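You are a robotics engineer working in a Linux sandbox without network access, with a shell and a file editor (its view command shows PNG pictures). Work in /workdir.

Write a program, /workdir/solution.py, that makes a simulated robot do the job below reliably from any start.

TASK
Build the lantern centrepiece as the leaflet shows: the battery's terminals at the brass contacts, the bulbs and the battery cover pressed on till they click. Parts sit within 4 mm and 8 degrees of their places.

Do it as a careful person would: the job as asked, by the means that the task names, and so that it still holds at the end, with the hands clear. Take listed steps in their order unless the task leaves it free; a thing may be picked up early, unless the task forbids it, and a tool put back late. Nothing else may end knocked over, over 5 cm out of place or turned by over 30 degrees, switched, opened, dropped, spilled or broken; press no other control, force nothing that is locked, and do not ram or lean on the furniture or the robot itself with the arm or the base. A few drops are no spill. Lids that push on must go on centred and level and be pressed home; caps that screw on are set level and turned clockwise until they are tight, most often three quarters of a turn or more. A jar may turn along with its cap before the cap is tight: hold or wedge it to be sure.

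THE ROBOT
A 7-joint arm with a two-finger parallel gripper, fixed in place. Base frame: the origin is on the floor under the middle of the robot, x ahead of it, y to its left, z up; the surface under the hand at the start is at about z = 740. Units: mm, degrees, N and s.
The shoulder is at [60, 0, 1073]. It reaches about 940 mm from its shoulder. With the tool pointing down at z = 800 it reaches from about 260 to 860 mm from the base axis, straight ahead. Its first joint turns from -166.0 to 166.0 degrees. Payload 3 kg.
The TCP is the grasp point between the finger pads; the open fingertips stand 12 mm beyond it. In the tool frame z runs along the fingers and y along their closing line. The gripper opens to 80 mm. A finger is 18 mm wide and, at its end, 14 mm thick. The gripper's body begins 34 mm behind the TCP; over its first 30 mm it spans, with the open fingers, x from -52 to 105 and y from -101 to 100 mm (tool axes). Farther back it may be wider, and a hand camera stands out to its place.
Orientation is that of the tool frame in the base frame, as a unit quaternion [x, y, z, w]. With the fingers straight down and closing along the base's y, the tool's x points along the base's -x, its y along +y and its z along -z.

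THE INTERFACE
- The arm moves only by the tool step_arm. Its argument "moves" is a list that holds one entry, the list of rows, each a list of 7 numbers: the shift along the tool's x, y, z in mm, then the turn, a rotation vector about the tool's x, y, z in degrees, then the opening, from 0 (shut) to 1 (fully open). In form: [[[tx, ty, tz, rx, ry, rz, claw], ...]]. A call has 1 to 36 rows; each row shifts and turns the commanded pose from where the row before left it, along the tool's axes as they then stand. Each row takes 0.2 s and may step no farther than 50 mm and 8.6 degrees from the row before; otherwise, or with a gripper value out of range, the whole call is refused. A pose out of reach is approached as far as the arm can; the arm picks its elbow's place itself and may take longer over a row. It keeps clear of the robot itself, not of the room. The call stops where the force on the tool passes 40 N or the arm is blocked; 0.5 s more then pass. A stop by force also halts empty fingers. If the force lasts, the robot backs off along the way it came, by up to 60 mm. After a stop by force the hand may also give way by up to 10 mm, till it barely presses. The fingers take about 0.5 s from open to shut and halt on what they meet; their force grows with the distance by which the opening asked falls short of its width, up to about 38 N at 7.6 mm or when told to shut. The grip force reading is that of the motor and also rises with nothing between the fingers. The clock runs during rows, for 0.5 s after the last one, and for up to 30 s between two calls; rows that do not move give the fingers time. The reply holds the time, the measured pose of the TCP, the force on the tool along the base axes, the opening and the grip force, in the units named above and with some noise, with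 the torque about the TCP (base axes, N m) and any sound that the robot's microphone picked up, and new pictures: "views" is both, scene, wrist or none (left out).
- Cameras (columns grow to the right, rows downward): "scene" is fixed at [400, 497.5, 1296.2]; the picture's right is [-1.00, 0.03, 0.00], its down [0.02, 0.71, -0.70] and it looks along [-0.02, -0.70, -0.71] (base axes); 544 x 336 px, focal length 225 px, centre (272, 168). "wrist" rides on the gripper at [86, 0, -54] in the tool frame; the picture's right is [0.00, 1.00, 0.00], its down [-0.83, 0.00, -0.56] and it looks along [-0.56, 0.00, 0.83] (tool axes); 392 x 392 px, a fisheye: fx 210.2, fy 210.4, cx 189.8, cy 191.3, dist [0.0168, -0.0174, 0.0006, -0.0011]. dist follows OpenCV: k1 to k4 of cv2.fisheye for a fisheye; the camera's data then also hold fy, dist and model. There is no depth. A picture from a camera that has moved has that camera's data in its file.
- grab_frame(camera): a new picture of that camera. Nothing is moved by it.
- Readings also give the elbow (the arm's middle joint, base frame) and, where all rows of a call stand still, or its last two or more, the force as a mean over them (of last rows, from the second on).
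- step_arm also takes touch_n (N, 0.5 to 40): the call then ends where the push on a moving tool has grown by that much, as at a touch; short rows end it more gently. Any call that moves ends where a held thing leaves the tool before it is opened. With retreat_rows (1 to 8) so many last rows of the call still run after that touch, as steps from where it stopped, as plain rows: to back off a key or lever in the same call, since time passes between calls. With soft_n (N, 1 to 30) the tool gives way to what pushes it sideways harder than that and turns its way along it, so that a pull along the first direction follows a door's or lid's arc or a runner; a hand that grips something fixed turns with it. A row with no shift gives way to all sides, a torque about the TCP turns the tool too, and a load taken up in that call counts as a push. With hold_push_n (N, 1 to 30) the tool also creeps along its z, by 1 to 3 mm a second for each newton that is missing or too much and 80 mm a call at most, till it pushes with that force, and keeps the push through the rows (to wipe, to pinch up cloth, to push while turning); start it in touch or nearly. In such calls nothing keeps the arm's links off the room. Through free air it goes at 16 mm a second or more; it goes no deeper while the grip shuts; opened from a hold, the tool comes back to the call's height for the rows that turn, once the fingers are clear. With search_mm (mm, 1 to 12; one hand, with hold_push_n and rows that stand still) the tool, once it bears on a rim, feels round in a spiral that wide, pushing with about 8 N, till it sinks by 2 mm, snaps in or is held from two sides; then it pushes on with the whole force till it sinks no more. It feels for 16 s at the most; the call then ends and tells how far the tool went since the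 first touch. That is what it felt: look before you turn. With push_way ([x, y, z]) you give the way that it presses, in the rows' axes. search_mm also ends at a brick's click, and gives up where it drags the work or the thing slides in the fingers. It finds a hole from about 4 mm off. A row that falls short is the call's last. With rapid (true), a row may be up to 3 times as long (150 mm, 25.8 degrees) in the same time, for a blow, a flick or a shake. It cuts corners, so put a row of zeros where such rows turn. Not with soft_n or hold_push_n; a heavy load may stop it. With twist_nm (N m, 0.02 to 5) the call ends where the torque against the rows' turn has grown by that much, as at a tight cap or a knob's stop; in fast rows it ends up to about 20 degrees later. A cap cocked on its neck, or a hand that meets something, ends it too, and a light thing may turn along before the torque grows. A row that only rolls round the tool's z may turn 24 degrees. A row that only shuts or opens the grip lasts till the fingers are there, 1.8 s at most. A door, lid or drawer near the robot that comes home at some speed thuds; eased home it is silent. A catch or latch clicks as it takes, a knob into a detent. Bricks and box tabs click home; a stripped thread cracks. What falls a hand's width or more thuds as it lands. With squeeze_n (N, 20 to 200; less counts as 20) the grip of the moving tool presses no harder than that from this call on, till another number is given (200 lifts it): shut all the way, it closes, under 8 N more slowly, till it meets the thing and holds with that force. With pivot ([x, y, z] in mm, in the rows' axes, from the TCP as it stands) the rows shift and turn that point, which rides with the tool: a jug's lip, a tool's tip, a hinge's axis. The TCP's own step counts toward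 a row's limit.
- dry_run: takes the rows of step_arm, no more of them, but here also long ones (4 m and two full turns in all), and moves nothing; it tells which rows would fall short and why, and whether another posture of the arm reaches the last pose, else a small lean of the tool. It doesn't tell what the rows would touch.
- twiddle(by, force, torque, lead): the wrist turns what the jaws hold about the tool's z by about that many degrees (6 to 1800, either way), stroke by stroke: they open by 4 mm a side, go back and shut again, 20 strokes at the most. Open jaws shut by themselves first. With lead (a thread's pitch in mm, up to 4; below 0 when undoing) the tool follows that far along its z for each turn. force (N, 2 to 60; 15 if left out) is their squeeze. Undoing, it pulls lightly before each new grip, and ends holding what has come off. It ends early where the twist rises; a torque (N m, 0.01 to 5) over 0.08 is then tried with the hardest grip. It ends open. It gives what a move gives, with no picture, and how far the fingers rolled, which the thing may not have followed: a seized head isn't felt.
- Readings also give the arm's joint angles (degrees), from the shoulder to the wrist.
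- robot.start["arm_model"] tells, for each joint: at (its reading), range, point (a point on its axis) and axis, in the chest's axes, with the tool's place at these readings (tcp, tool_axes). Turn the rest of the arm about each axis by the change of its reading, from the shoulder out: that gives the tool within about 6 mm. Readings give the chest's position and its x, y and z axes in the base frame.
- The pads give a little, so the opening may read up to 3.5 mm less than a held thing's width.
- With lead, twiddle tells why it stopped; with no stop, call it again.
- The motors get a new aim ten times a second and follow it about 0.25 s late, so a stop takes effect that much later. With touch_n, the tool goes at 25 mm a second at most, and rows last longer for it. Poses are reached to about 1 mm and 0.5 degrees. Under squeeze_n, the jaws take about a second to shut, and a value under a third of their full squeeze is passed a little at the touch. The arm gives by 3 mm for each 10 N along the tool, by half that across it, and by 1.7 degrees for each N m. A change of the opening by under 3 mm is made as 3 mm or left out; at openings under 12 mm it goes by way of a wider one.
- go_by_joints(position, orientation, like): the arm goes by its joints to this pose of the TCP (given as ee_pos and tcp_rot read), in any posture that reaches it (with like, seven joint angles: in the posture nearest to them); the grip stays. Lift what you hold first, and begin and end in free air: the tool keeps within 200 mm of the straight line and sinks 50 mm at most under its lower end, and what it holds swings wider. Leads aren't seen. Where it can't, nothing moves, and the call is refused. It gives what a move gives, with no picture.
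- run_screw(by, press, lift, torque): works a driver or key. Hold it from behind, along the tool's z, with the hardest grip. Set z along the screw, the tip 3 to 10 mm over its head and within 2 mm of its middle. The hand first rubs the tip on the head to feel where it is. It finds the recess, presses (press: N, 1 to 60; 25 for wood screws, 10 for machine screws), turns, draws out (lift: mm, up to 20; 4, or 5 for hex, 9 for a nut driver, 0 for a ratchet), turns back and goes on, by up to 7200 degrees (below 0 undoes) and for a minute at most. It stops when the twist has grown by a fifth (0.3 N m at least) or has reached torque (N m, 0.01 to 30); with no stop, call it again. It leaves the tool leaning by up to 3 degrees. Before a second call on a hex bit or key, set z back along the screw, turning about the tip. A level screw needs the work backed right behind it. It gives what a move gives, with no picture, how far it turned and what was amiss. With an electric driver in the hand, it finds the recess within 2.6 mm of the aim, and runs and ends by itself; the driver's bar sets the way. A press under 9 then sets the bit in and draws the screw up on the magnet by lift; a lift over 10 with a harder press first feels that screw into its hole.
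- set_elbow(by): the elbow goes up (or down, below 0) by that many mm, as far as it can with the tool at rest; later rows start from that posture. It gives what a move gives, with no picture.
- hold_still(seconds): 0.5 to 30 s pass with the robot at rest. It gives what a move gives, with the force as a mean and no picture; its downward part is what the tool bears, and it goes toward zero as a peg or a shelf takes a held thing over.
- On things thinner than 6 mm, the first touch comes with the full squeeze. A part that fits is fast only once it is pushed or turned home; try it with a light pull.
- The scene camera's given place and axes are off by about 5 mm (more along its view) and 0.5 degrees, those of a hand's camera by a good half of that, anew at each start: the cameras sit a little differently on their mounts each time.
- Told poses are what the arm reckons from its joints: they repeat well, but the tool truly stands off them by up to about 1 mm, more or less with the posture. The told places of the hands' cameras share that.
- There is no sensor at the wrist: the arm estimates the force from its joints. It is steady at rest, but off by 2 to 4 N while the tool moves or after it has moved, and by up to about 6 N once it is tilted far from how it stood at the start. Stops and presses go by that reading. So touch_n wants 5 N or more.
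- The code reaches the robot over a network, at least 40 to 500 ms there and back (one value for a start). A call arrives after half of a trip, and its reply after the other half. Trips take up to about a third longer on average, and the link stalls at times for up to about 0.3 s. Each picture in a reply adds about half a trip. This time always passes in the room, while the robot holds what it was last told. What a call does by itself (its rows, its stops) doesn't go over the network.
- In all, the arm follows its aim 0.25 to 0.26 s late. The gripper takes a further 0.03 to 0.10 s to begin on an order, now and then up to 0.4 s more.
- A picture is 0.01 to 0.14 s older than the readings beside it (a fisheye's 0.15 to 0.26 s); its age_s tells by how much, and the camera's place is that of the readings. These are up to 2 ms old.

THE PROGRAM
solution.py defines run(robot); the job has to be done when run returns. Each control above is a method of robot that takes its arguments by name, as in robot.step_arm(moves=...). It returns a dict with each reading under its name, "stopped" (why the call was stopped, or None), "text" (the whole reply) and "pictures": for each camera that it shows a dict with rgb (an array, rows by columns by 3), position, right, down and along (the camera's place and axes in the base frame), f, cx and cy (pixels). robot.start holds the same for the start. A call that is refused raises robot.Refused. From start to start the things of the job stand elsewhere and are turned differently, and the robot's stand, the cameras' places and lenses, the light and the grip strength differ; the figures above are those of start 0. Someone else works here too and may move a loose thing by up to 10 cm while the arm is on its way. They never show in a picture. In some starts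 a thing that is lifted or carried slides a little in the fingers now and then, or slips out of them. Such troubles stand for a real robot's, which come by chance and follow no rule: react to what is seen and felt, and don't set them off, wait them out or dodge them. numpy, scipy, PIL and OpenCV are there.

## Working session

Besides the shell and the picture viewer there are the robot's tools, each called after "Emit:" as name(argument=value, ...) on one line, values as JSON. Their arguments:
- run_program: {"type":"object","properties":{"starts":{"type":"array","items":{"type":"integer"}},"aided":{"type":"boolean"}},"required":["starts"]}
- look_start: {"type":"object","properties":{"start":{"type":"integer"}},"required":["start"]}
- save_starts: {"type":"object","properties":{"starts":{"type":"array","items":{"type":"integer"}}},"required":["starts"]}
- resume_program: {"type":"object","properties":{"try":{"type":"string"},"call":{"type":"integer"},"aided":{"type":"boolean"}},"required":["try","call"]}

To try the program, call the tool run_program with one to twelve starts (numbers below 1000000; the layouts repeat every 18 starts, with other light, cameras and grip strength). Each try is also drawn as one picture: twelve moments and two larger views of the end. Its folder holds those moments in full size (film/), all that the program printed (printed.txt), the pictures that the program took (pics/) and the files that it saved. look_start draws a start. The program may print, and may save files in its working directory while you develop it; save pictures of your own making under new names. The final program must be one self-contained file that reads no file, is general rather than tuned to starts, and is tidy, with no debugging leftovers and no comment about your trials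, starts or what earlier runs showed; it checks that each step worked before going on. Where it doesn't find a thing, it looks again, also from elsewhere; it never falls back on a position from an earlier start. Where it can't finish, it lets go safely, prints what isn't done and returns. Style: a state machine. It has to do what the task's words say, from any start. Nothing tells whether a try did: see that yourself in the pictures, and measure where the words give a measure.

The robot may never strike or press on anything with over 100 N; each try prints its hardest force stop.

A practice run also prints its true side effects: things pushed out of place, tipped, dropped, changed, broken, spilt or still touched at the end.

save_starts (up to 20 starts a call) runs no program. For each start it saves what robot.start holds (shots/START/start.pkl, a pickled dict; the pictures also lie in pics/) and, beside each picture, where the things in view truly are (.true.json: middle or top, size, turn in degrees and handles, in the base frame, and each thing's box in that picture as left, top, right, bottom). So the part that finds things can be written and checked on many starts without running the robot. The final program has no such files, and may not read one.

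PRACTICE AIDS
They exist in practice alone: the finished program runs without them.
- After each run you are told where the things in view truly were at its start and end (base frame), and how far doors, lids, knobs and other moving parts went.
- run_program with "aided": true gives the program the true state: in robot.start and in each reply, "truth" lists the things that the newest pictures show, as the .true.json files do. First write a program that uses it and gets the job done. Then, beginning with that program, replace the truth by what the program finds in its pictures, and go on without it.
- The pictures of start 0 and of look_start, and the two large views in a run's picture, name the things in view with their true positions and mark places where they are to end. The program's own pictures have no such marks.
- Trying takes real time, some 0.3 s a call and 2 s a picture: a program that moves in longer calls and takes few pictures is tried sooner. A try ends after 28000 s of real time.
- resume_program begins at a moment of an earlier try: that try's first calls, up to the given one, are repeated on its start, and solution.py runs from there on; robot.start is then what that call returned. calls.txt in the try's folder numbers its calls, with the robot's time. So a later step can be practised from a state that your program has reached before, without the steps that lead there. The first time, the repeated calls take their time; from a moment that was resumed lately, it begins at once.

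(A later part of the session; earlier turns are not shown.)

```bash
cd /workdir && cat src/e_plan.py
```

```text
# ---------------------------------------------------------------- grips and free space

GATE = 112
TIP_ROOM = 1.8
TIP_CORNERS = np.array(box((-9, 9), (0,), (-6, 12)), float)


def tip_depth(tool, up=UP):
    """How far the fingertips reach below the TCP."""
    return -(TIP_CORNERS @ tool[:3, :3].T @ up).min()


@dataclass
class Grip:
    """The tool's pose in a thing's frame, the width held, and how much it is disliked for taking and for fitting.

    The hand may come down `askew` by some degrees; closing, it turns the thing into the grip.
    With `set_down`, the thing is to be let go on the table with the hand at that tilt.
    A `snug` grip leaves the fingers little play, so the hand goes its last way along them.
    """
    pose: np.ndarray
    width: float
    cost: float
    fitting_cost: float = 0.0
    askew: float = 0.0
    set_down: float = None
    snug: bool = False

    @property
    def opening(self):
        return self.width + 7 if self.snug else open_gap(self.width)

    def on(self, thing):
        return nudged(thing.pose, np.r_[0, 0, 0, 0, 0, self.askew], thing.centre) @ self.pose


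def box_grips(floor, sides):
    """Grips on a flat thing from above, with the fingertips `floor` over its underside."""
    for (yaw, width, cost), half_turn, tilt in product(sides, (0, 180), (0, -10, 10, -20, 20, -30, 30, 40)):
        tool = hand(yaw + half_turn, tilt)
        tool = shift(z=floor + tip_depth(tool)) @ tool
        yield Grip(tool, width, cost + abs(tilt) / 5)
        for askew in (-30, -15, 15, 30) if tilt in (0, 20) else ():
            yield Grip(tool, width, cost + abs(tilt) / 5 + 15 + abs(askew) / 3, np.inf, askew)


def tipping_grips(thing, floor):
    """Grips on a battery or cover that is not level and face up; tilting the hand then tips it toward that."""
    cover, face = thing.kind == "cover", thing.pose[:3, 2]
    widths, steepest = ((59.5, 57.5, 17), 80) if cover else ((47, 26, 16), 48)
    for axis, half_turn, tilt in product(range(3), (90, -90), (-28, -22, -10, 0, 20, 40)):
        slope, yaw = abs(thing.pose[2, axis]), heading(thing.pose[:3, axis]) + half_turn
        to_camera = hand(yaw)[:3, 0]
        righting = (heading([face[2], face @ to_camera]) + 140) % 360 - 140 if axis < 2 else 0
        spot, spare = thing.centre, 0
        if cover and righting > 60:
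            spare = 55
            along_plate = np.cross(thing.pose[:3, axis], face)
            spot = apply(thing.pose, (0, 0, 5)) + 18 * np.sign(along_plate @ (to_camera + UP / 2)) * along_plate
        tool = shift(*spot) @ hand(yaw, tilt)
        tool[2, 3] = max(tool[2, 3], floor + TIP_ROOM + tip_depth(tool))
        set_down = np.clip(tilt + righting - spare, -28, steepest)
        lean_left = abs(tilt + righting - set_down)
        falls_back = lean_left > (79 if cover else 113 if abs(righting) > 135 else 48)
        cost = lean_left / 5 + 60 * falls_back + abs(tilt) / 10 + 30 * slope + (0, 4, 60)[axis]
        if slope < 0.5:
            yield Grip(inv(thing.pose) @ tool, widths[axis], cost, np.inf, set_down=set_down)


def round_grips(thing, floor):
    """Grips across the axis of a stem, bulb or lantern, standing or lying."""
    stem, bulb = thing.kind in HEAD_TOP, thing.kind == "bulb"
    width = 27 if stem else 15.5 if bulb else 51

    def at_height(tool):
        return shift(z=HEAD_TOP[thing.kind] - 5 if stem else 1.8 + tip_depth(tool) if bulb else 23.5) @ tool

    def fitting_cost(tilt):
        """A raised camera does not see a stem's shank, and a hand from below cannot fit anything."""
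        return np.inf if abs(tilt) > 95 else 10 if stem and tilt > 20 else 0

    if thing.pose[2, 2] > 0.8:
        for yaw, tilt in product(range(0, 360, 15), (0, 12, -12, 22, -22, 32, -32, 42, -42, 47, 52, -52)):
            tool = at_height(hand(yaw, tilt))
            yield Grip(tool, width, abs(tilt) / 6, fitting_cost(tilt))
            if abs(tilt) > 40 and not bulb:
                yield Grip(tool @ shift(z=-6), width, 8 + abs(tilt) / 6, np.inf)
        return
    upward = heading(thing.pose[2, :3])
    tilts = (-45, -38, -53, -62, -75, -90, -110, -125, 60, 68, 78, 90, 110, 135)
    for half_turn, tilt in product((0, 180), tilts if stem or bulb else (*tilts, -22, 0, 22, 42)):
        tool = thing.pose @ at_height(hand(upward + half_turn, tilt))
        if tool[2, 2] < -0.4:
            tool[2, 3] = max(tool[2, 3], floor + TIP_ROOM + tip_depth(tool))
            cost = abs(tilt + 45) / 6 if tilt < 0 else tilt / 12
            yield Grip(inv(thing.pose) @ tool, width, cost, fitting_cost(tilt))
            for askew in (-25, 25) * bulb:
                yield Grip(inv(thing.pose) @ tool, width, cost + 20, np.inf, askew)
    if bulb:
        for half_turn, tilt in product((90, -90), (0, -15, -28, 15, 30, 45)):
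            tool = shift(*thing.centre) @ hand(heading(thing.pose[:3, 2]) + half_turn, tilt)
            tool[2, 3] = floor + TIP_ROOM + tip_depth(tool)
            yield Grip(inv(thing.pose) @ tool, 28, 6 + abs(tilt) / 10, np.inf)


def reaching_grips(thing, floor):
    """Grips on a far lantern with one finger behind it and one before it, as deep as the table allows."""
    for aside, side, lean in product(range(-21, 22, 3), (-1, 1), range(30, 38)):
        tool = shift(*thing.centre) @ hand(heading(thing.centre) + aside + 90 * side) @ turn(x=side * lean)
        short = (floor + TIP_ROOM - lowest(tool[None], finger_boxes(50, 56))[0]) / -tool[2, 2]
        yield Grip(inv(thing.pose) @ tool @ shift(z=-short), 50, 4 * short - 30, np.inf, snug=True)


def grips(thing, floor):
    if thing.kind in LANTERNS and norm(thing.centre[:2]) > 850:
        return [*round_grips(thing, floor), *reaching_grips(thing, floor)]
    if thing.kind not in ANGULAR:
        return list(round_grips(thing, floor))
    if thing.pose[2, 2] < 0.985:
        return list(tipping_grips(thing, floor))
    if thing.kind == "battery":
        return list(box_grips(5, [(0, 26, 0), (90, 47, 3)]))
    return list(box_grips(8.3, [(0, 13.5, 0), (90, 31.5, 3)]))


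def nudging_tools(thing, yaw, floor):
    """Poses of the closed fingertips just behind a thing, to push it toward yaw, and how much each is disliked."""
    frame = shift(*thing.centre[:2], max(floor + TIP_ROOM, thing.centre[2] - 14)) @ turn(z=yaw)
    points = apply(inv(frame) @ thing.pose, skin(thing.kind))
    for aside in (0, -5, 5, -10, 10):
        rear = points[abs(points[:, 1] - aside) < 30, 0].min()
        for spin, tilt in product(range(0, 360, 90), (0, 22, -22, 45, -45, 60)):
            tool = hand(spin, tilt)
            tool = shift(*-12 * tool[:2, 2], tip_depth(tool)) @ tool
            yield frame @ shift(rear - 22, aside) @ tool, abs(aside) + abs(tilt) / 10


@lru_cache(maxsize=None)
def skin(kind):
    """Points spread over the surface of a kind."""
    spacing = {"leaflet": 14, "foot": 9, "holder": 9}.get(kind, 5)
    points = []
    for piece in SHAPES[kind]:
        for triangle in piece.corners[ConvexHull(piece.corners).simplices]:
            count = int(1.5 * np.ptp(triangle, axis=0).max() / spacing) + 1
            points += [np.array([i, j, count - i - j]) / count @ triangle
                       for i in range(count + 1) for j in range(count + 1 - i)]
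    points = np.array(points)
    points = points[np.argsort(-norm(points - MIDDLE[kind], axis=1))]
    return points[np.unique((points / spacing).round(), axis=0, return_index=True)[1]]


def cloud(things):
    return np.vstack([np.zeros((0, 3))] + [apply(thing.pose, skin(thing.kind)) for thing in things])


# Boxes in the tool's frame, as ranges of x, y and z: body, connector, camera and its stalk.
BODY = np.array([[(-32, 32), (-103, 103), (-100, -34)], [(-54, -30), (-45, 45), (-105, -47)],
                 [(72, 106), (-20, 20), (-80, -47)], [(30, 95), (-20, 20), (-105, -62)]], float)
# The same with no allowance for its rounded edges, for grips that can be had no other way.
LEAN_BODY = BODY + [5, -5]


def finger_boxes(least, most):
    """The room that the fingers take while their gap goes from `most` to `least`."""
    return np.array([[(-9, 9), sorted([side * (least / 2 + inner), side * (most / 2 + outer)]), z]
                     for side in (-1, 1) for inner, outer, z in ((0, 14.5, (-8, 12)), (5, 28, (-34, -7)))], float)


def held_box(held):
    points = apply(held.pose, skin(held.kind))
    return np.stack([points.min(0), points.max(0)], 1)[None]


def box_clearance(tools, boxes, points):
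    """For each pose of the tool, the least distance (up to 60) from its boxes to the points."""
    least = np.full(len(tools), 60.0)
    middles, halves = boxes.mean(2), np.ptp(boxes, axis=2) / 2
    bound = (norm(middles, axis=1) + norm(halves, axis=1)).max() + 60
    for k, tool in enumerate(tools):
        offsets = points - tool[:3, 3]
        local = offsets[np.einsum("ij,ij->i", offsets, offsets) < bound ** 2] @ tool[:3, :3]
        if len(local):
            outside = np.maximum(abs(local[:, None] - middles) - halves, 0)
            least[k] = min(60, np.sqrt(np.einsum("ijk,ijk->ij", outside, outside).min()))
    return least


def lowest(tools, boxes):
    """The height of the boxes' lowest corner for each pose of the tool."""
    corners = np.vstack([box(*ranges) for ranges in boxes])
    return (tools[:, 2, :3] @ corners.T).min(1) + tools[:, 2, 3]


@dataclass
class Stance:
    """A pose of the tool, the arm's joints for it, and how much it is disliked."""
    tool: np.ndarray
    joints: np.ndarray
    cost: float


class Space:
    """Where the arm can be among the things on the table; poses near the `shunned` ones are disliked."""

    def __init__(self, kinematics, table, things, shunned):
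        self.kinematics, self.table, self.things, self.shunned = kinematics, table, things, shunned

    def arm_clearance(self, joints, points):
        """How far the wrist and the forearm stay from the points, the table and the robot's own column."""
        tools, joint_points, _ = self.kinematics.forward(joints)
        elbow, wrist = joint_points[:, 3], joint_points[:, 5]
        balls = np.stack([tools[:, :3, 3] - behind * tools[:, :3, 2] for behind in (124, 166, 207, 248)]
                         + [wrist + share * (elbow - wrist) for share in (0, 0.2, 0.4)], 1)
        radii = np.array([50, 56, 56, 52, 85, 80, 70])
        least = np.minimum(balls[..., 2] - self.table, norm((balls - self.kinematics.shoulder)[..., :2], axis=2) - 65)
        least[:, 5:] = balls[:, 5:, 2] - self.table
        if len(points):
            least = np.minimum(least, KDTree(points).query(balls, distance_upper_bound=160)[0])
        return (least - radii).min(1)

    def stances(self, tools, width, touched, rise=GATE, body=BODY):
        """For each pose, a Stance if the hand can come down to it and work on `touched` there, else None."""
        tools = np.array(tools)
        joints, good = self.kinematics.inverse(tools)
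        good[good] = self.kinematics.inverse(shift(z=rise) @ tools[good], joints[good])[1] if good.any() else []
        room = np.where(good, lowest(tools, body) - self.table, -1)
        everything, others = cloud(self.things), cloud([t for t in self.things if t not in touched])
        fingers = finger_boxes(width, open_gap(width))
        if good.any():
            room[good] = np.minimum(room[good], self.arm_clearance(joints[good], everything))
        for z in (0, 25, 55):
            for boxes, points in ((fingers, others), (body, everything)):
                good = room > 3
                room[good] = np.minimum(room[good], box_clearance(shift(z=z) @ tools[good], boxes, points))
        to_limit = np.minimum(joints - self.kinematics.low, self.kinematics.high - joints).min(1)
        costs = (np.maximum(18 - room, 0) ** 2 / 12 + np.maximum(62 - joints[:, 3], 0) / 4
                 + np.maximum(25 - to_limit, 0) / 2 + abs(joints[:, 6] + 30) / 150 + abs(joints[:, 4]) / 60
                 + np.maximum(abs(joints[:, 2]) - 15, 0) / 4)
        for tool in self.shunned:
            offsets = inv(tool) @ tools
            costs += 10 * ((norm(offsets[:, :3, 3], axis=1) < 30) & (np.einsum("nii->n", offsets) > 3.75))
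        return [Stance(*entry) if fits else None for fits, *entry in zip(room > 3, tools, joints, costs)]

    def route(self, start, start_joints, goal, gap, held):
        """Two poses over the start and the goal between which the arm swings clear of everything."""
        points = cloud(self.things)
        boxes = np.vstack([BODY, finger_boxes(gap, gap)] + ([held_box(held)] if held else []))
        ends, postures = np.array([start, goal.tool]), np.array([start_joints, goal.joints])
        inward = unit((self.kinematics.shoulder - ends[:, :3, 3]) * [1, 1, 0])
        for level, drawn_in in product(ends[:, 2, 3].min() + np.arange(0, 300, 30), (0, 60, 130)):
            raised = ends.copy()
            raised[:, 2, 3] = np.maximum(raised[:, 2, 3], level)
            far = norm((ends[:, :3, 3] - self.kinematics.shoulder)[:, :2], axis=1) > 640
            raised[:, :3, 3] += drawn_in * inward * far[:, None]
            joints, good = self.kinematics.inverse(raised, postures)
            if not good.all():
                continue
            swing = np.linspace(*joints, 24)
            tools = self.kinematics.forward(swing)[0]
            ramps = np.vstack([np.linspace(end, top, 5)[1:] for end, top in zip(ends, raised)])
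            room = np.minimum(box_clearance(tools, boxes, points), lowest(tools, boxes) - self.table - 25)
            if min(room.min(), self.arm_clearance(swing, points).min()) > 20:
                if not drawn_in or box_clearance(ramps, boxes, points).min() > 8:
                    return raised[0], swing, raised[1]
        raise Trouble("no free way for the arm")


def open_gap(width):
    return min(width + 19, 78) if width else 0


def best(choices):
    return min(filter(None, choices), key=lambda choice: choice.cost, default=None)
```

```bash
cd /workdir && cat src/f_map.py
```

```text
# ---------------------------------------------------------------- the map

@dataclass(eq=False)
class Slot:
    """A place in the centrepiece: `seat` is its pose on the foot, `entry` the depth of the fit."""
    kind: str
    seat: np.ndarray
    entry: float
    stem: "Slot" = None
    needs_click: bool = False
    part: Thing = None
    clicked: bool = False
    adopted: bool = False
    tries: int = 0
    presses: int = 0

    @property
    def turns(self):
        return {"battery": [0], "cover": [0, 180]}.get(self.kind, range(0, 360, 15))

    @property
    def round(self):
        return len(self.turns) > 2


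def leaflet_slots():
    """The places in the order of the leaflet's steps; within a step the low outer ones come first."""
    row = [(0, "short stem", "white lantern"), (4, "short stem", "white lantern"),
           (1, "medium stem", "yellow lantern"), (3, "medium stem", "yellow lantern"),
           (2, "long stem", "red lantern")]
    stems = [Slot(kind, shift(*HOLES[hole], SOCKET_FLOOR), 20) for hole, kind, _ in row]
    tops = [stem.seat @ shift(z=HEAD_TOP[stem.kind]) for stem in stems]
    return [Slot("battery", shift(0, POCKET_Y, SOCKET_FLOOR), 20),
            Slot("cover", shift(0, POCKET_Y, 25.3), 3, needs_click=True), *stems,
            *(Slot("bulb", top, PIN, stem, needs_click=True) for stem, top in zip(stems, tops)),
            *(Slot(kind, top, 29, stem) for stem, top, (_, _, kind) in zip(stems, tops, row))]


class Bench:
    """What stands where on the table, what is in the hand, and what has been fitted."""

    def __init__(self):
        self.table, self.white, self.ground = TABLE, None, None
        self.foot, self.leaflet, self.loose, self.held = None, None, [], None
        self.slots = leaflet_slots()

    def fitted(self):
        return [slot.part for slot in self.slots if slot.part]

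    def things(self, *but):
        everything = [self.foot, self.leaflet, *self.loose, *self.fitted()]
        return [thing for thing in everything if thing and thing not in but]

    def next_slot(self):
        return next((slot for slot in self.slots if not slot.part), None)

    def unaccounted(self):
        """How many of each kind are neither on the table, in the hand nor fitted."""
        expected = Counter([slot.kind for slot in self.slots if not slot.part] + ["holder"])
        return expected - Counter(thing.kind for thing in self.loose + [self.held] if thing)

    def missing_parts(self):
        return self.unaccounted() - Counter(["holder"])

    def vacate(self, slot):
        """Takes the slot's part, and whatever sits on it, off the map."""
        for other in self.slots:
            if slot in (other, other.stem):
                other.part = None

    def with_support(self, part):
        """The part, and the foot too if the part is over it."""
        return [part] + [self.foot] * bool(floor_under(part.centre, self.foot) > self.table + 1)

    def beyond_ground(self, points):
        """How far the points lie outside the area over which the things stood at first."""
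        return (points[..., :2] @ self.ground.equations[:, :2].T + self.ground.equations[:, 2]).max(-1)

    def seat(self, slot):
        return self.foot.pose @ slot.seat

    def right_at(self, slot):
        """The things that the fingers come close to when they work at this slot."""
        if slot.stem:
            return [other.part for other in self.slots if slot.stem in (other, other.stem)]
        return [self.foot] + self.fitted()[:2]

    def overview(self, view):
        return Overview(view, self.white, self.table, self.foot)

    def move_foot(self, pose):
        change = slid(self.foot.pose, pose) @ inv(self.foot.pose)
        for thing in [self.foot, *self.fitted()]:
            thing.pose = change @ thing.pose

    def follow_foot(self, views):
        """Corrects the foot's place by these pictures; tells whether it may still be near there."""
        others = self.things(self.foot)
        views = [view for view in views
                 if edges_in_sight(self.foot, view, others + [view.held] * bool(view.held)) > 40]
        if not views:
            return True
        riders = [slot.part for slot in self.slots[1:] if slot.part and not slot.stem]
        pose, shares = locate(self.foot, views, (0.5, 0.5, 0.6, 0, 0, 0.15), others, (3, 2, 1.5), riders=riders)
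        if shares.mean() < 0.7:
            pushed = locate(self.foot, views, (8, 8, 0.3, 0, 0, 3), others, FAR_REACHES, riders=riders)
            if pushed[1].mean() > shares.mean() + 0.12:
                pose, shares = pushed
        if shares.mean() > 0.35:
            self.move_foot(pose)
        return shares.mean() > 0.35

    def found_again(self, thing, overview, enough=0.25):
        """The pose of a loose thing in a close picture, or None if it is not near its old place."""
        found = []
        for x, y in ((0, 0), (6, 0), (-6, 0), (0, 6), (0, -6)):
            guess = Thing(thing.kind, shift(x, y) @ thing.pose)
            pose, shares = locate(guess, [overview.view], (3, 3, 0.7, 0, 0, 8), self.things(thing), (6, 4, 2.5, 1.5))
            found.append((shares[0], pose))
            if shares[0] > 0.65:
                break
        share, pose = max(found, key=lambda entry: entry[0])
        if share > enough and share * overview.likeness(Thing(thing.kind, pose), overview.shown) > 0.08:
            return pose
        return None

    def take_stock(self, views):
        """Brings the map up to date with these pictures."""
        overviews = [self.overview(view) for view in views]
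        if not self.follow_foot([overview.view for overview in overviews if overview.sees(self.foot)][:4]):
            for foot in find_things(overviews, [self.leaflet] * bool(self.leaflet), ["foot"]):
                self.move_foot(foot.pose)
        for thing in list(self.loose):
            others = self.things(thing)
            seen = [overview for overview in overviews if overview.sees(thing, others)]
            if len(seen) > 1 and trust(thing, seen, others) < 0.7 * TRUSTED:
                self.loose.remove(thing)
        if self.unaccounted():
            self.loose += find_things(overviews, self.things(), self.unaccounted())
        for thing in self.loose:
            if thing.kind in LANTERNS and not thing.stray:
                find_lean(thing, overviews, self.things(thing))

    def target(self, slot, views):
        """The slot's seat, measured on its stem if it has one; None if that stem is not there."""
        if not slot.stem:
            return self.seat(slot)
        stem = slot.stem.part
        pose, shares = locate(stem, views, (0.8, 0.8, 0.5, 0.5, 0.5, 0), self.things(stem), pivot=stem.pose[:3, 3])
        return pose @ shift(z=HEAD_TOP[stem.kind]) if shares.max() > 0.35 else None

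    def lies_in(self, slot, overviews):
        """Whether the pictures show, by colour and outline, a part of the slot's kind in or just over its seat."""
        guesses = [Thing(slot.kind, shift(z=z) @ self.seat(slot)) for z in (0, 4, 8)]
        return any(borne_out(guess, overviews, self.things(), (1, 1, 1.5, 0, 0, 0.5))[1] > 0.2 for guess in guesses)

    def standing_proud(self, slot, views):
        """How far the slot's part stands over its seat, or None if the pictures do not show it there."""
        seat, others = self.seat(slot), self.things(slot.part)
        found = []
        for z in (0, 4, 8):
            pose, shares = locate(Thing(slot.kind, shift(z=z) @ seat), views, (1, 1, 1.5, 0, 0, 0.5), others)
            found.append((shares.max(initial=0) - 0.015 * z, pose[2, 3] - seat[2, 3]))
        share, height = max(found)
        return height if share > 0.44 else None


# ---------------------------------------------------------------- planning

DETOUR = 14


@dataclass
class Plan:
    """How to take a part, and whether it is to be put aside rather than fitted."""
    part: Thing
    grip: Grip
    stance: Stance
    cost: float
    aside: bool = False

    @property
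    def rough(self):
        """Whether it is uncertain how the part will lie once it is put aside."""
        return self.part.stray or self.grip.askew != 0 or self.grip.set_down is not None


@dataclass
class Shove:
    """A push with the closed fingertips, from the stance along `way`."""
    part: Thing
    stance: Stance
    way: np.ndarray
    cost: float


class Planner:
    """Chooses parts, grips and stances."""

    def __init__(self, kinematics, bench):
        self.kinematics, self.bench, self.shunned = kinematics, bench, []

    def space(self, *but):
        return Space(self.kinematics, self.bench.table, self.bench.things(*but), self.shunned)

    def placings(self, held, width, poses, touched, but=()):
        """Stances that bring the held thing into each of these poses."""
        return self.space(*but).stances([pose @ inv(held.pose) for pose in poses], width, touched, GATE - 25)

    def release_height(self, tool):
        """How far over this pose the tool must stop to keep its fingertips off the foot."""
        return max(0, self.bench.foot.pose[2, 3] + FOOT_TOP + TIP_ROOM + tip_depth(tool) - tool[2, 3])

    def fitting_stance(self, slot, held, width, but=()):
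        """The best way to hold this thing into its slot, or None."""
        seat = self.bench.seat(slot)
        seat = shift(z=self.release_height(seat @ inv(held.pose))) @ seat
        poses = [seat @ turn(z=yaw) for yaw in slot.turns]
        return best(self.placings(held, width, poses, self.bench.right_at(slot), but))

    def pressing_stance(self, slot):
        """The best way to set the closed fingertips on top of the slot's part, or None."""
        under_top = slot.part.pose @ shift(z=extent(slot.part.shape)[1][2] - 5)
        leans = list(product(range(0, 360, 15), (0, 12, -12, 24, -24)))
        tools = [under_top @ hand(yaw, tilt) @ shift(z=-17) for yaw, tilt in leans]
        stances = self.space().stances(tools, 0, self.bench.right_at(slot) + [slot.part], 60)
        return best(stance and replace(stance, cost=stance.cost + abs(tilt))
                    for stance, (_, tilt) in zip(stances, leans))

    def ways_to_take(self, part, but=(), touched=()):
        touched = [*self.bench.with_support(part), *touched]
        plans, options = [], grips(part, floor_under(part.centre, self.bench.foot))
        for width in {grip.width for grip in options}:
            group = [grip for grip in options if grip.width == width]
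            stances = self.space(*but).stances([grip.on(part) for grip in group], width, touched,
                                               body=LEAN_BODY if group[0].snug else BODY)
            plans += [Plan(part, grip, stance, grip.cost + stance.cost)
                      for grip, stance in zip(group, stances) if stance]
        return sorted(plans, key=lambda plan: plan.cost)

    def direct_plan(self, slot, plans, but=()):
        """The cheapest of these plans by which their part also goes into the slot."""
        chosen, tried = None, set()
        for plan in plans:
            cost = plan.cost + plan.grip.fitting_cost
            key = tuple((plan.grip.pose[2] if slot.round else plan.grip.pose).round(2).flat)
            if cost < (chosen.cost if chosen else np.inf) and key not in tried:
                tried.add(key)
                held = Thing(slot.kind, inv(plan.grip.pose))
                stance = self.fitting_stance(slot, held, plan.grip.width, [plan.part, *but])
                chosen = best([chosen, stance and replace(plan, cost=cost + stance.cost)])
        return chosen

    def cheapest(self, slot, parts, but=()):
        """The best plan to fill the slot, straight away or by putting the part aside first."""
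        ways = [self.ways_to_take(part, but) for part in parts]
        direct = best(self.direct_plan(slot, plans, but) for plans in ways)
        if direct and (direct.cost < DETOUR or slot.tries > 2):
            return direct
        take = best(sum(ways, []))
        seated = Thing(slot.kind, self.bench.seat(slot))
        place = best(self.ways_to_take(seated, [*parts, *but], self.bench.right_at(slot)))
        return best([direct, take and place and replace(take, cost=take.cost + DETOUR + place.cost, aside=True)])

    def plan(self, slot, parts):
        """The next thing to take for this slot: a stray, one of the parts, or another that is in their way."""
        stray = best(sum((self.ways_to_take(thing) for thing in self.bench.loose if thing.stray), []))
        if stray:
            return replace(stray, aside=True)
        plan = self.cheapest(slot, parts)
        if plan and plan.cost < 3 * DETOUR:
            return plan
        movable = [thing for thing in self.bench.loose if thing.kind != "holder" and thing not in parts]
        ideal = self.cheapest(slot, parts, movable)
        if not ideal:
            return plan

        def distance(thing):
            return min(norm(thing.centre - spot) for spot in (ideal.part.centre, self.bench.seat(slot)[:3, 3]))

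        blockers = sorted((thing for thing in movable if distance(thing) < 330), key=distance, reverse=True)
        for thing in list(blockers):
            fewer = [other for other in blockers if other is not thing]
            left_there = self.cheapest(slot, [ideal.part], fewer)
            if left_there and left_there.cost < ideal.cost + DETOUR:
                blockers = fewer
        take = best(sum(map(self.ways_to_take, blockers), []))
        return best([plan, take and replace(take, cost=take.cost + ideal.cost + DETOUR * len(blockers), aside=True)])

    def pushed(self, part, way):
        """The part as it would lie after a push; None if that takes it into something or toward the table's edge."""
        bench, moved = self.bench, Thing(part.kind, shift(*way) @ part.pose)
        before, after = cloud([part]), cloud([moved])
        for other in bench.things(*bench.with_support(part)):
            if gap_to(other, after) < min(gap_to(other, before), 4) - 2.5:
                return None
        if bench.beyond_ground(moved.centre) > max(bench.beyond_ground(part.centre) + 3, -10):
            return None
        moved.pose[2, 3] += floor_under(moved.centre, bench.foot) - floor_under(part.centre, bench.foot)
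        return moved

    def chance_of_grip(self, part, but):
        """The share of the turns that a pushed part may end up with in which it can be gripped."""
        poses = [nudged(part.pose, np.r_[0, 0, 0, 0, 0, by], part.centre) for by in (-25, 0, 25)]
        return np.mean([bool(self.ways_to_take(Thing(part.kind, pose), but)) for pose in poses])

    def shove(self, part):
        """The best push that takes a part to where it can be gripped, or at least toward more room; or None."""
        bench, touched, choices = self.bench, self.bench.with_support(part), []
        for yaw in heading(bench.foot.pose[:3, 0]) + np.arange(0, 360, 30):
            along = turn(z=yaw)[:3, 0]
            tools, dislikes = zip(*nudging_tools(part, yaw, floor_under(part.centre, bench.foot)))
            starts = [replace(stance, cost=stance.cost + dislike)
                      for stance, dislike in zip(self.space().stances(tools, 0, touched), dislikes) if stance]
            for distance in range(15, 400, 15):
                moved, way = starts and self.pushed(part, distance * along), (distance + 12) * along
                ends = moved and self.space(part).stances([shift(*way) @ start.tool for start in starts], 0, touched)
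                if not ends or not any(ends):
                    break
                starts = [start for start, end in zip(starts, ends) if end]
                freed = distance > 15 and self.chance_of_grip(moved, [part])
                room = min(60, *(gap_to(other, cloud([moved])) for other in bench.things(part)))
                cost = best(starts).cost + abs(distance - 45) / 5 + (1 - freed) * (150 - room)
                choices.append(Shove(part, best(starts), way, cost))
                if freed == 1:
                    break
        return best(choices)

    def free_spots(self):
        """Places on the table that are easy to reach, the roomiest first."""
        spots = np.array([self.kinematics.around_shoulder(bearing, radius, self.bench.table)[:3, 3]
                          for bearing, radius in product(range(-90, 91, 4), range(380, 700, 25))])
        spots = spots[self.bench.beyond_ground(spots) < -10]
        room = KDTree(cloud(self.bench.things())[:, :2]).query(spots[:, :2])[0]
        remote = abs(norm((spots - self.kinematics.shoulder)[:, :2], axis=1) - 500)
        return spots[np.argsort(remote / 6 - np.minimum(room, 130))]

    def parking_stance(self, slot, width):
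        """The best way to set the held thing down so that it is good to take again, or None."""
        held = self.bench.held
        to_hand = heading(-held.pose[2, :3])
        attitudes = [pose @ turn(z=0 if pose[2, 2] > 0.8 else heading(pose[2, :3]) - to_hand)
                     for pose, _ in resting_poses(held.kind)[:1 if held.kind in ANGULAR else None]]
        choices = []
        for spot, attitude in product(self.free_spots()[:30:3], attitudes[::-1 if held.kind == "bulb" else 1]):
            for stance in self.stances_to_set_down(spot, attitude, width)[:3]:
                plans = self.ways_to_take(Thing(held.kind, stance.tool @ held.pose))
                again = self.direct_plan(slot, plans) if held.kind == slot.kind else best(plans)
                choices.append(replace(stance, cost=stance.cost + (again.cost if again else 100)))
            if choices and best(choices).cost < 8 + len(choices):
                break
        return best(choices)

    def tipping_stance(self, tilt, width):
        """The best way to let the held thing go at the table with the hand at or near this tilt, or None."""
        held = self.bench.held
        for share in (1, 0.93, 0.8, 0):
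            attitude = grounded(held.kind, hand(0, share * tilt) @ held.pose)
            tool = attitude @ inv(held.pose)
            lift = max(0, 7 - lowest(tool[None], BODY)[0], TIP_ROOM + tip_depth(tool) - tool[2, 3])
            stance = best(sum((self.stances_to_set_down(spot + lift * UP, attitude, width)
                               for spot in self.free_spots()[:30:4]), []))
            if stance:
                return stance
        return None

    def stances_to_set_down(self, spot, attitude, width):
        """Stances that set the held thing on the spot in this attitude, turned any way; the best first."""
        poses = [shift(*spot) @ turn(z=yaw) @ attitude for yaw in range(0, 360, 30)]
        return sorted(filter(None, self.placings(self.bench.held, width, poses, ())), key=lambda stance: stance.cost)
```

```bash
cd /workdir && sed -n 1,280p src/g_job.py
```

```text
# ---------------------------------------------------------------- the job

class State(Enum):
    SURVEY = auto()
    CALIBRATE = auto()
    CHOOSE = auto()
    SEARCH = auto()
    TRACK_DOWN = auto()
    NUDGE = auto()
    APPROACH = auto()
    GRASP = auto()
    CARRY = auto()
    INSERT = auto()
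    CHECK = auto()
    PRESS = auto()
    PUT_ASIDE = auto()
    RECOVER = auto()
    INSPECT = auto()
    GIVE_UP = auto()
    DONE = auto()


class Builder:
    """The state machine; each state is a method that returns the next state."""

    def __init__(self, robot):
        self.arm, self.kinematics, self.bench = Arm(robot), Kinematics(robot.start), Bench()
        self.planner = Planner(self.kinematics, self.bench)
        self.optics, self.views = Optics(MOUNT), []
        self.slot = self.plan = self.shove = self.stance = None
        self.as_grasped, self.held_width = None, 0.0
        self.suspect_spot, self.doubted = None, set()
        self.surveys = self.searches = self.troubles = 0

    def run(self):
        state = State.SURVEY
        while state is not State.DONE:
            try:
                state = getattr(self, state.name.lower())()
            except (Trouble, self.arm.robot.Refused) as trouble:
                print(f"{state.name.lower()}: {trouble}")
                self.troubles += 1
                state = State.RECOVER if self.troubles < 25 else State.GIVE_UP
        undone = [f"{slot.kind} not fitted" if not slot.part else f"no click from a {slot.kind}"
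                  for slot in self.bench.slots if not slot.part or slot.needs_click and not slot.clicked]
        print("Not done: " + ", ".join(undone) if undone else "The centrepiece is built.")

    # ---- moving

    def check_hold(self):
        held = self.bench.held
        if held and self.arm.gap < self.held_width - max(4, 0.15 * self.held_width):
            self.bench.held = None
            raise Trouble(f"the {held.kind} is no longer between the fingers")

    def feel(self, goal, pace, **options):
        """A straight move that may end at a touch; tells whether it went all the way."""
        free = self.arm.slide(goal, pace, **options)
        self.check_hold()
        return free

    def slide(self, goal, pace=25, **options):
        """A straight move through free air."""
        for _ in range(2):
            if not self.feel(goal, pace, **options):
                raise Trouble(f"the hand was stopped: {self.arm.stopped}")
            if norm(goal[:3, 3] - self.arm.pose[:3, 3]) < 4:
                return
        raise Trouble("the hand fell short of its aim")

    def rise(self, by, pace=25):
        self.slide(shift(z=by) @ self.arm.pose, pace)

    def travel(self, stance, above=0.0):
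        """Takes the hand over everything to a point above the stance."""
        goal = replace(stance, tool=shift(z=above) @ stance.tool)
        first, swing, last = self.planner.space().route(
            self.arm.pose, self.arm.joints, goal, self.arm.gap, self.bench.held)
        if norm(first[:3, 3] - self.arm.pose[:3, 3]) > 5:
            self.slide(first, 35)
        stops = np.linspace(swing[0], swing[-1], int(abs(swing[-1] - swing[0])[:6].max() // 40) + 2)
        for start, end in zip(stops, stops[1:]):
            tools = self.kinematics.forward(np.linspace(start, end, 5)[1:])[0]
            if not self.arm.swing(tools[-1], end):
                for tool in tools:
                    self.slide(tool)
            self.check_hold()
            if self.arm.stopped:
                raise Trouble(f"the arm was stopped: {self.arm.stopped}")
        if norm(last[:3, 3] - goal.tool[:3, 3]) > 1:
            self.slide(goal.tool, 30)

    def push(self, limit):
        """Pushes straight down until there is a click or the force is reached, then takes the load off."""
        clicks = self.arm.clicks
        for _ in range(16):
            if self.arm.clicks > clicks or self.arm.force[2] > limit:
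                break
            self.arm.sink(1.2)
            if self.arm.stopped:
                break
        for _ in range(4):
            if self.arm.force[2] > 5:
                self.arm.sink(-0.28 * (self.arm.force[2] - 2))
        self.check_hold()

    def let_go(self):
        self.bench.held = None
        self.arm.jaws(self.plan.grip.opening)

    def set_down(self, tool):
        """Lowers the held part toward this pose of the tool till it touches, lets go and rises."""
        self.slide(shift(z=18) @ tool)
        self.feel(shift(z=-3) @ tool, 1, touch_n=6)
        self.let_go()
        self.rise(40, 10)
        self.rise(GATE - 40)

    # ---- looking

    def look(self):
        picture = self.arm.picture()
        self.check_hold()
        return View(picture, self.arm.gap, self.optics, self.bench.held)

    def views_from(self, tools):
        views = []
        for stance in filter(None, self.planner.space().stances(tools, 61, (), rise=0) if tools else ()):
            self.travel(stance)
            views.append(self.look())
        return views

    def lookout(self, bearing, radius, height, tilt):
        return self.kinematics.around_shoulder(bearing, radius, self.bench.table + height) @ hand(0, tilt)

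    def views_around(self, spot):
        """Pictures of a spot and its surroundings from three places, other ones for each search."""
        bearing, radius = self.kinematics.polar(spot)
        radius = np.clip(radius - 20 - 50 * (self.searches % 2), 360, 690)
        aside = np.degrees((85 + 35 * (self.searches % 3)) / radius)
        return self.views_from([self.lookout(bearing + side * aside, radius + out, 235, 10 if radius < 600 else 0)
                                for side, out in ((-1, 0), (0, -45), (1, 0))])

    def sweep(self):
        """Pictures of the whole table: an inner ring, then an outer one wherever the table reaches that far."""
        offset, nearer = (0, 0.5, -0.3)[self.surveys % 3], 35 * (self.surveys % 2)
        self.surveys += 1
        views = self.views_from([self.lookout(25 * (k + offset), 470 - nearer, 260, 10) for k in range(-3, 4)])
        if self.bench.white is None:
            self.bench.white = table_colour(views)
        inner = [self.bench.overview(view) for view in views]
        bearings = [bearing for bearing in 15 * (np.arange(6, -7, -1) + offset) if any(
            overview.shows_table_at(self.kinematics.around_shoulder(bearing, radius, 0)[:3, 3])
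            for overview in inner for radius in (620, 690))]
        return views + self.views_from([self.lookout(bearing, 690 - nearer, 290, 0) for bearing in bearings])

    def doubt(self, thing):
        print(f"the {thing.kind} is not where it was seen")
        self.suspect_spot = thing.centre
        self.doubted.add(thing)
        return State.SEARCH

    def moved_neighbour(self, overview, spot):
        """A loose thing near the spot that the picture should show but does not, or None."""
        for thing in self.bench.loose:
            near = thing not in self.doubted and norm(thing.centre - spot) < 220
            if near and overview.sees(thing, self.bench.things(thing)):
                if self.bench.found_again(thing, overview) is None:
                    return thing
        return None

    def settle(self, part, pose):
        """Takes over a newly measured place on the table; a standing round part keeps its old turn."""
        if part.kind not in ANGULAR and part.pose[2, 2] > 0.8:
            pose = shift(*(pose - part.pose)[:3, 3]) @ part.pose
        part.pose = slid(part.pose, pose)

    def measure_hold(self, view):
        """Finds how the held part sits in the fingers; tells whether it has slid there."""
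        expected = Thing(self.bench.held.kind, self.as_grasped)
        pose, share = locate_in_hand(expected, view)
        lower = sagged_in_hand(expected, view, share)
        if lower is not None:
            print(f"the {expected.kind} has slid in the fingers")
            self.as_grasped = pose = lower
        self.bench.held, view.held = Thing(expected.kind, pose), Thing(expected.kind, view.tool @ pose)
        return lower is not None

    # ---- states

    def survey(self):
        """Looks over the table for the leaflet and the foot."""
        bench = self.bench
        if self.surveys > 2:
            return State.GIVE_UP
        self.arm.jaws(80)
        self.views = self.sweep()
        overviews = [bench.overview(view) for view in self.views]
        bench.leaflet = bench.leaflet or find_leaflet(overviews)
        bench.foot = next(iter(find_things(overviews, bench.things(bench.foot), ["foot"])), None)
        return State.CALIBRATE if bench.foot else State.SURVEY

    def calibrate(self):
        """Looks at the foot from all sides to learn how the camera sits, then maps the parts."""
        bench = self.bench
        bearing, _ = self.kinematics.polar(bench.foot.centre)
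        views = self.views_from([
            shift(*bench.foot.centre[:2], bench.table + height) @ turn(z=bearing + yaw) @ shift(out) @ hand(0, tilt)
            for yaw, tilt, out, height in ((-90, 20, 10, 170), (0, 0, 50, 180), (80, 20, 10, 170), (170, 0, 50, 180))])
        if len(views) < 2:
            return State.SURVEY
        mount, zoom, pose, share = calibrate(bench.foot, views)
        if share < 0.5:
            return State.SURVEY
        self.optics.mount, self.optics.zoom = mount, zoom * self.optics.zoom
        bench.foot.pose, bench.table = pose, pose[2, 3]
        bench.take_stock(views + self.views)
        if bench.unaccounted():
            bench.take_stock(self.views + self.sweep())
        bench.ground = ConvexHull(cloud(bench.things())[:, :2])
        return State.CHOOSE

    def choose(self):
        """Takes up the next step of the leaflet."""
        if not self.bench.next_slot():
            return State.INSPECT
        self.slot = self.bench.next_slot()
        parts = [thing for thing in self.bench.loose if thing.kind == self.slot.kind]
        self.slot.tries += 1
        if self.slot.tries > 14:
            return State.GIVE_UP
        self.plan = self.planner.plan(self.slot, parts) if parts else None
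        if self.plan:
            return State.APPROACH
        self.shove = best(map(self.planner.shove, parts))
        return State.NUDGE if self.shove else State.SEARCH

    def search(self):
        """Looks again: around the spot where something has changed, and over the whole table if need be."""
        bench = self.bench
        self.searches += 1
        if self.searches > 30:
            return State.GIVE_UP
        self.views = []
        if self.suspect_spot is not None:
            self.views, self.suspect_spot = self.views_around(self.suspect_spot), None
            bench.take_stock(self.views)
        if not self.views or bench.missing_parts():
            self.views += self.sweep()
            bench.take_stock(self.views)
        stem = self.slot.stem
        stem_gone = stem and stem.part in self.doubted and bench.standing_proud(stem, self.views) is None
        if stem_gone:
            print(f"the {stem.kind} is out of its hole")
            bench.vacate(stem)
        if bench.held:
            return State.PUT_ASIDE if stem_gone or self.plan.aside else State.CARRY
        return State.TRACK_DOWN if bench.missing_parts() else State.CHOOSE

    def track_down(self):
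        """Looks closely for a part that has fallen into its place, or on, into or against the foot."""
        bench = self.bench
        slot = self.slot = bench.next_slot()
        may_stay = not slot.adopted and (slot.clicked or slot.kind != "cover")
        if may_stay and slot.kind in bench.missing_parts():
            close = [bench.overview(view) for view in self.views_around(bench.seat(slot)[:3, 3])]
            if len(close) > 1 and bench.lies_in(slot, close):
                print(f"the {slot.kind} lies in its place")
                slot.part, slot.adopted, slot.presses = Thing(slot.kind, bench.seat(slot)), True, 0
                return State.CHECK
        overviews = [bench.overview(view) for view in self.views]
        for kind in bench.missing_parts():
            for spot in islice(stray_spots(kind, overviews, bench.things()), 3):
                close = [bench.overview(view) for view in self.views_around(spot)]
                stray = find_stray(kind, spot, close, bench.things(), bench.foot)
                if stray:
                    bench.loose.append(stray)
                    break
        return State.CHOOSE
```

```bash
cd /workdir && sed -n 280,540p src/g_job.py
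```

```text
    def nudge(self):
        """Pushes a part that cannot be gripped where it lies, with the closed fingertips."""
        part, way, self.stance = self.shove.part, self.shove.way, self.shove.stance
        print(f"nudging the {part.kind} free")
        self.arm.jaws(60)
        self.travel(self.stance, GATE)
        moved = self.moved_neighbour(self.bench.overview(self.look()), part.centre)
        if moved:
            return self.doubt(moved)
        self.bench.loose.remove(part)
        self.planner.shunned.append(self.stance.tool)
        self.arm.jaws(0)
        self.slide(shift(z=55) @ self.stance.tool)
        if self.feel(self.stance.tool, 4, touch_n=7):
            self.feel(shift(*way) @ self.stance.tool, 4, touch_n=8)
            self.slide(shift(*-5 * unit(way)) @ self.arm.pose)
        self.rise(GATE, 15)
        self.arm.jaws(60)
        self.suspect_spot = part.centre + way / 2
        return State.SEARCH

    def approach(self):
        """Goes over the part and makes sure that it and its neighbours are still where they were."""
        bench, part, grip = self.bench, self.plan.part, self.plan.grip
        self.stance = self.plan.stance
        if self.arm.gap < 60:
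            self.arm.jaws(70)
        self.travel(self.stance, GATE)
        high = bench.overview(self.look())
        pose = bench.found_again(part, high, 0.25 if part in self.doubted else 0.45)
        moved = part if pose is None else self.moved_neighbour(high, part.centre)
        if not moved:
            self.settle(part, pose)
            self.arm.opening = grip.opening / 80
            self.slide(shift(z=38) @ grip.on(part))
            pose, shares = locate(part, [high.view, self.look()], (2, 2, 0.5, 0, 0, 4), bench.things(part))
            if shares[1] > max(0.2, 0.45 * shares[0]):
                self.settle(part, pose)
                return State.GRASP
            self.rise(GATE - 38)
        if moved in (None, part):
            self.planner.shunned.append(self.stance.tool)
        return self.doubt(moved or part)

    def grasp(self):
        """Closes the fingers on the part and lifts it."""
        part, grip = self.plan.part, self.plan.grip
        goal = grip.on(part)
        self.bench.loose.remove(part)
        self.slide(goal @ shift(z=-16) if grip.snug else shift(z=4) @ goal, 5, touch_n=9)
        if not self.feel(goal, 2, touch_n=9):
            self.arm.sink(-1)
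        self.arm.jaws(0, squeeze_n=20)
        if part.kind not in LANTERNS:
            self.arm.jaws(0, squeeze_n=200)
        give = 5.5 if part.kind in LANTERNS else 3.5
        if not -give < self.arm.gap - grip.width < (16 if self.plan.rough else 3.5):
            raise Trouble(f"the fingers did not close on the {part.kind}")
        along = (inv(self.arm.pose) @ goal)[:3, 3]
        self.as_grasped = shift(along[0], 0, along[2]) @ inv(grip.pose)
        self.held_width = min(self.arm.gap, grip.width + 1)
        self.bench.held = Thing(part.kind, self.as_grasped)
        self.slot.clicked = self.slot.adopted = False
        self.doubted.clear()
        self.rise(15, 8)
        self.rise(GATE - 15)
        self.measure_hold(self.look())
        if self.arm.gap < self.held_width - 0.7 and part.kind not in LANTERNS and not self.plan.rough:
            print(f"the {part.kind} is working loose")
            self.set_down(goal)
            self.suspect_spot = part.centre
            return State.SEARCH
        return State.PUT_ASIDE if self.plan.aside else State.CARRY

    def carry(self):
        """Brings the part over its slot and looks whether anything has moved meanwhile."""
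        bench = self.bench
        self.stance = self.planner.fitting_stance(self.slot, bench.held, self.held_width)
        if not self.stance:
            return State.PUT_ASIDE
        self.travel(self.stance, self.slot.entry + 45)
        self.views = [self.look()]
        if self.measure_hold(self.views[0]):
            return State.CARRY
        if not bench.follow_foot(self.views) and bench.foot not in self.doubted:
            return self.doubt(bench.foot)
        moved = self.moved_neighbour(bench.overview(self.views[0]), self.stance.tool[:3, 3])
        return self.doubt(moved) if moved else State.INSERT

    def aim(self):
        """The tool's pose, near the chosen stance, in which the held part sits in its slot."""
        target, held = self.bench.target(self.slot, self.views), self.bench.held
        if target is None:
            stem = self.slot.stem.part
            if stem not in self.doubted:
                self.doubted.add(stem)
                raise Trouble(f"the {stem.kind} is not seen in its hole")
            target = self.bench.seat(self.slot)
        spin = heading((inv(target) @ self.stance.tool @ held.pose)[:3, 0])
        return target @ turn(z=spin if self.slot.round else 180 * round(spin / 180)) @ inv(held.pose)

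    def insert(self):
        """Lowers the part into its slot, feeling around if it meets a rim, and presses it till it clicks."""
        slot = self.slot
        if self.slid_over(self.aim()):
            self.rise(33)
            return State.CARRY
        if not self.bench.follow_foot(self.views[-1:]) and self.bench.foot not in self.doubted:
            self.rise(33)
            return self.doubt(self.bench.foot)
        goal = self.aim()
        stop = self.planner.release_height(goal)
        sideways = turn(z=heading(goal[:3, 1]))[:2, :2]
        for offset in [(0, 0), (0, 1.5), (0, -1.5), (1.3, 0), (-1.3, 0), (0, 3), (0, -3),
                       *product((1.5, -1.5), (1.8, -1.8))]:
            tool = shift(*sideways @ offset) @ goal
            if self.try_to_seat(tool, stop):
                self.let_go()
                slot.part = Thing(slot.kind, self.bench.seat(slot))
                self.rise(40, 10)
                return State.CHECK
            if self.slid_over(tool):
                self.rise(33)
                return State.CARRY
        print(f"the {slot.kind} does not go in")
        self.planner.shunned.append(self.stance.tool)
        self.rise(33)
        return State.PUT_ASIDE

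    def slid_over(self, goal):
        """Holds the part just over its slot and looks; tells whether it has slid in the fingers."""
        self.slide(shift(z=self.slot.entry + 12) @ goal, 12)
        self.views.append(self.look())
        return self.measure_hold(self.views[-1])

    def try_to_seat(self, goal, stop):
        """Goes straight down toward the goal, to `stop` mm over it at most; tells whether the part is in."""
        slot, clicks = self.slot, self.arm.clicks
        for height in (5, 2.5, 1.5):
            self.feel(shift(z=slot.entry + height) @ goal, 4)
        for _ in range(2):
            self.feel(shift(z=stop or -4) @ goal, 1.5, touch_n=12 if slot.kind in HEAD_TOP else 7)
            short = self.arm.pose[2, 3] - goal[2, 3] - stop
            if slot.needs_click or not 2.5 < short < slot.entry - stop - 3:
                break
        if slot.needs_click and short < 5 and self.arm.clicks == clicks:
            self.push(28)
        slot.clicked, slot.presses = self.arm.clicks > clicks, 0
        if slot.kind == "cover":
            return slot.clicked
        return short < max(0.4 * (slot.entry - stop), 5 * slot.needs_click)

    def check(self):
        """Looks whether the part sits right down in its slot."""
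        bench, slot = self.bench, self.slot
        view = self.look()
        self.rise(45)
        bench.follow_foot([view])
        proud = bench.standing_proud(slot, [view])
        if proud is None:
            proud = bench.standing_proud(slot, self.views_around(bench.seat(slot)[:3, 3]))
        if proud is None:
            part, slot.part = slot.part, None
            return self.doubt(part)
        if (not slot.clicked if slot.needs_click else proud > 3.5) and slot.presses < 3:
            return State.PRESS
        print(f"{slot.kind} fitted")
        return State.CHOOSE

    def press(self):
        """Presses the part home with the closed fingertips."""
        slot, clicks = self.slot, self.arm.clicks
        print(f"pressing the {slot.kind} home")
        slot.presses += 1
        self.stance = self.planner.pressing_stance(slot)
        if not self.stance:
            return State.CHOOSE
        self.arm.jaws(0)
        self.travel(self.stance, 60)
        self.slide(shift(z=14) @ self.stance.tool)
        self.feel(shift(z=-4) @ self.stance.tool, 1.5, touch_n=7)
        if self.arm.clicks == clicks:
            self.push(24 + 4 * slot.presses if slot.needs_click else 10)
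        slot.clicked |= self.arm.clicks > clicks
        self.rise(30, 10)
        self.arm.jaws(60)
        return State.CHECK

    def put_aside(self):
        """Sets the held part down on a free spot, from where it can be taken better."""
        bench, tilt = self.bench, self.plan.grip.set_down
        self.plan.aside = True
        if tilt is None:
            self.stance = self.planner.parking_stance(self.slot, self.held_width)
        else:
            self.stance = self.planner.tipping_stance(tilt, self.held_width)
        if not self.stance:
            return State.GIVE_UP
        self.travel(self.stance, GATE - 25)
        view = self.look()
        if self.measure_hold(view):
            return State.PUT_ASIDE
        moved = self.moved_neighbour(bench.overview(view), self.stance.tool[:3, 3])
        if moved:
            return self.doubt(moved)
        part = Thing(bench.held.kind, self.stance.tool @ bench.held.pose)
        self.set_down(self.stance.tool)
        print(f"{part.kind} put aside")
        if self.plan.rough:
            self.suspect_spot = part.centre
            return State.SEARCH
        bench.loose.append(part)
        return State.CHOOSE

    def get_clear(self):
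        if not self.bench.held:
            self.arm.jaws(max(self.arm.gap, self.plan.grip.opening if self.plan else 80))
        self.arm.slide(shift(z=max(self.bench.table + 190 - self.arm.pose[2, 3], 20)) @ self.arm.pose, 15)

    def recover(self):
        """Gets the hand clear after a mishap, so as to look at what has changed."""
        self.suspect_spot = self.arm.pose[:3, 3]
        if self.stance:
            self.planner.shunned.append(self.stance.tool)
        self.get_clear()
        return State.SEARCH if self.slot else State.SURVEY

    def inspect(self):
        """A last look at the lanterns and the cover, with the hand clear."""
        bench = self.bench
        self.arm.jaws(80)
        views = self.views_around(bench.foot.centre)
        bench.follow_foot(views)
        for slot in bench.slots:
            if slot.kind in LANTERNS + ("cover",) and slot.tries < 4:
                in_sight = [view for view in views if edges_in_sight(slot.part, view, bench.things(slot.part)) > 25]
                if in_sight and bench.standing_proud(slot, in_sight) is None:
                    part, slot.part = slot.part, None
                    return self.doubt(part)
        return State.DONE

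    def give_up(self):
        """Sets down whatever is still held and takes the hand away."""
        if self.bench.held:
            try:
                self.put_aside()
            except Trouble as trouble:
                print(f"give_up: {trouble}")
        if self.bench.held:
            self.arm.slide(shift(z=self.bench.table - self.arm.pose[2, 3]) @ self.arm.pose, 4, touch_n=6)
            self.let_go()
        self.get_clear()
        return State.DONE


def run(robot):
    Builder(robot).run()
```

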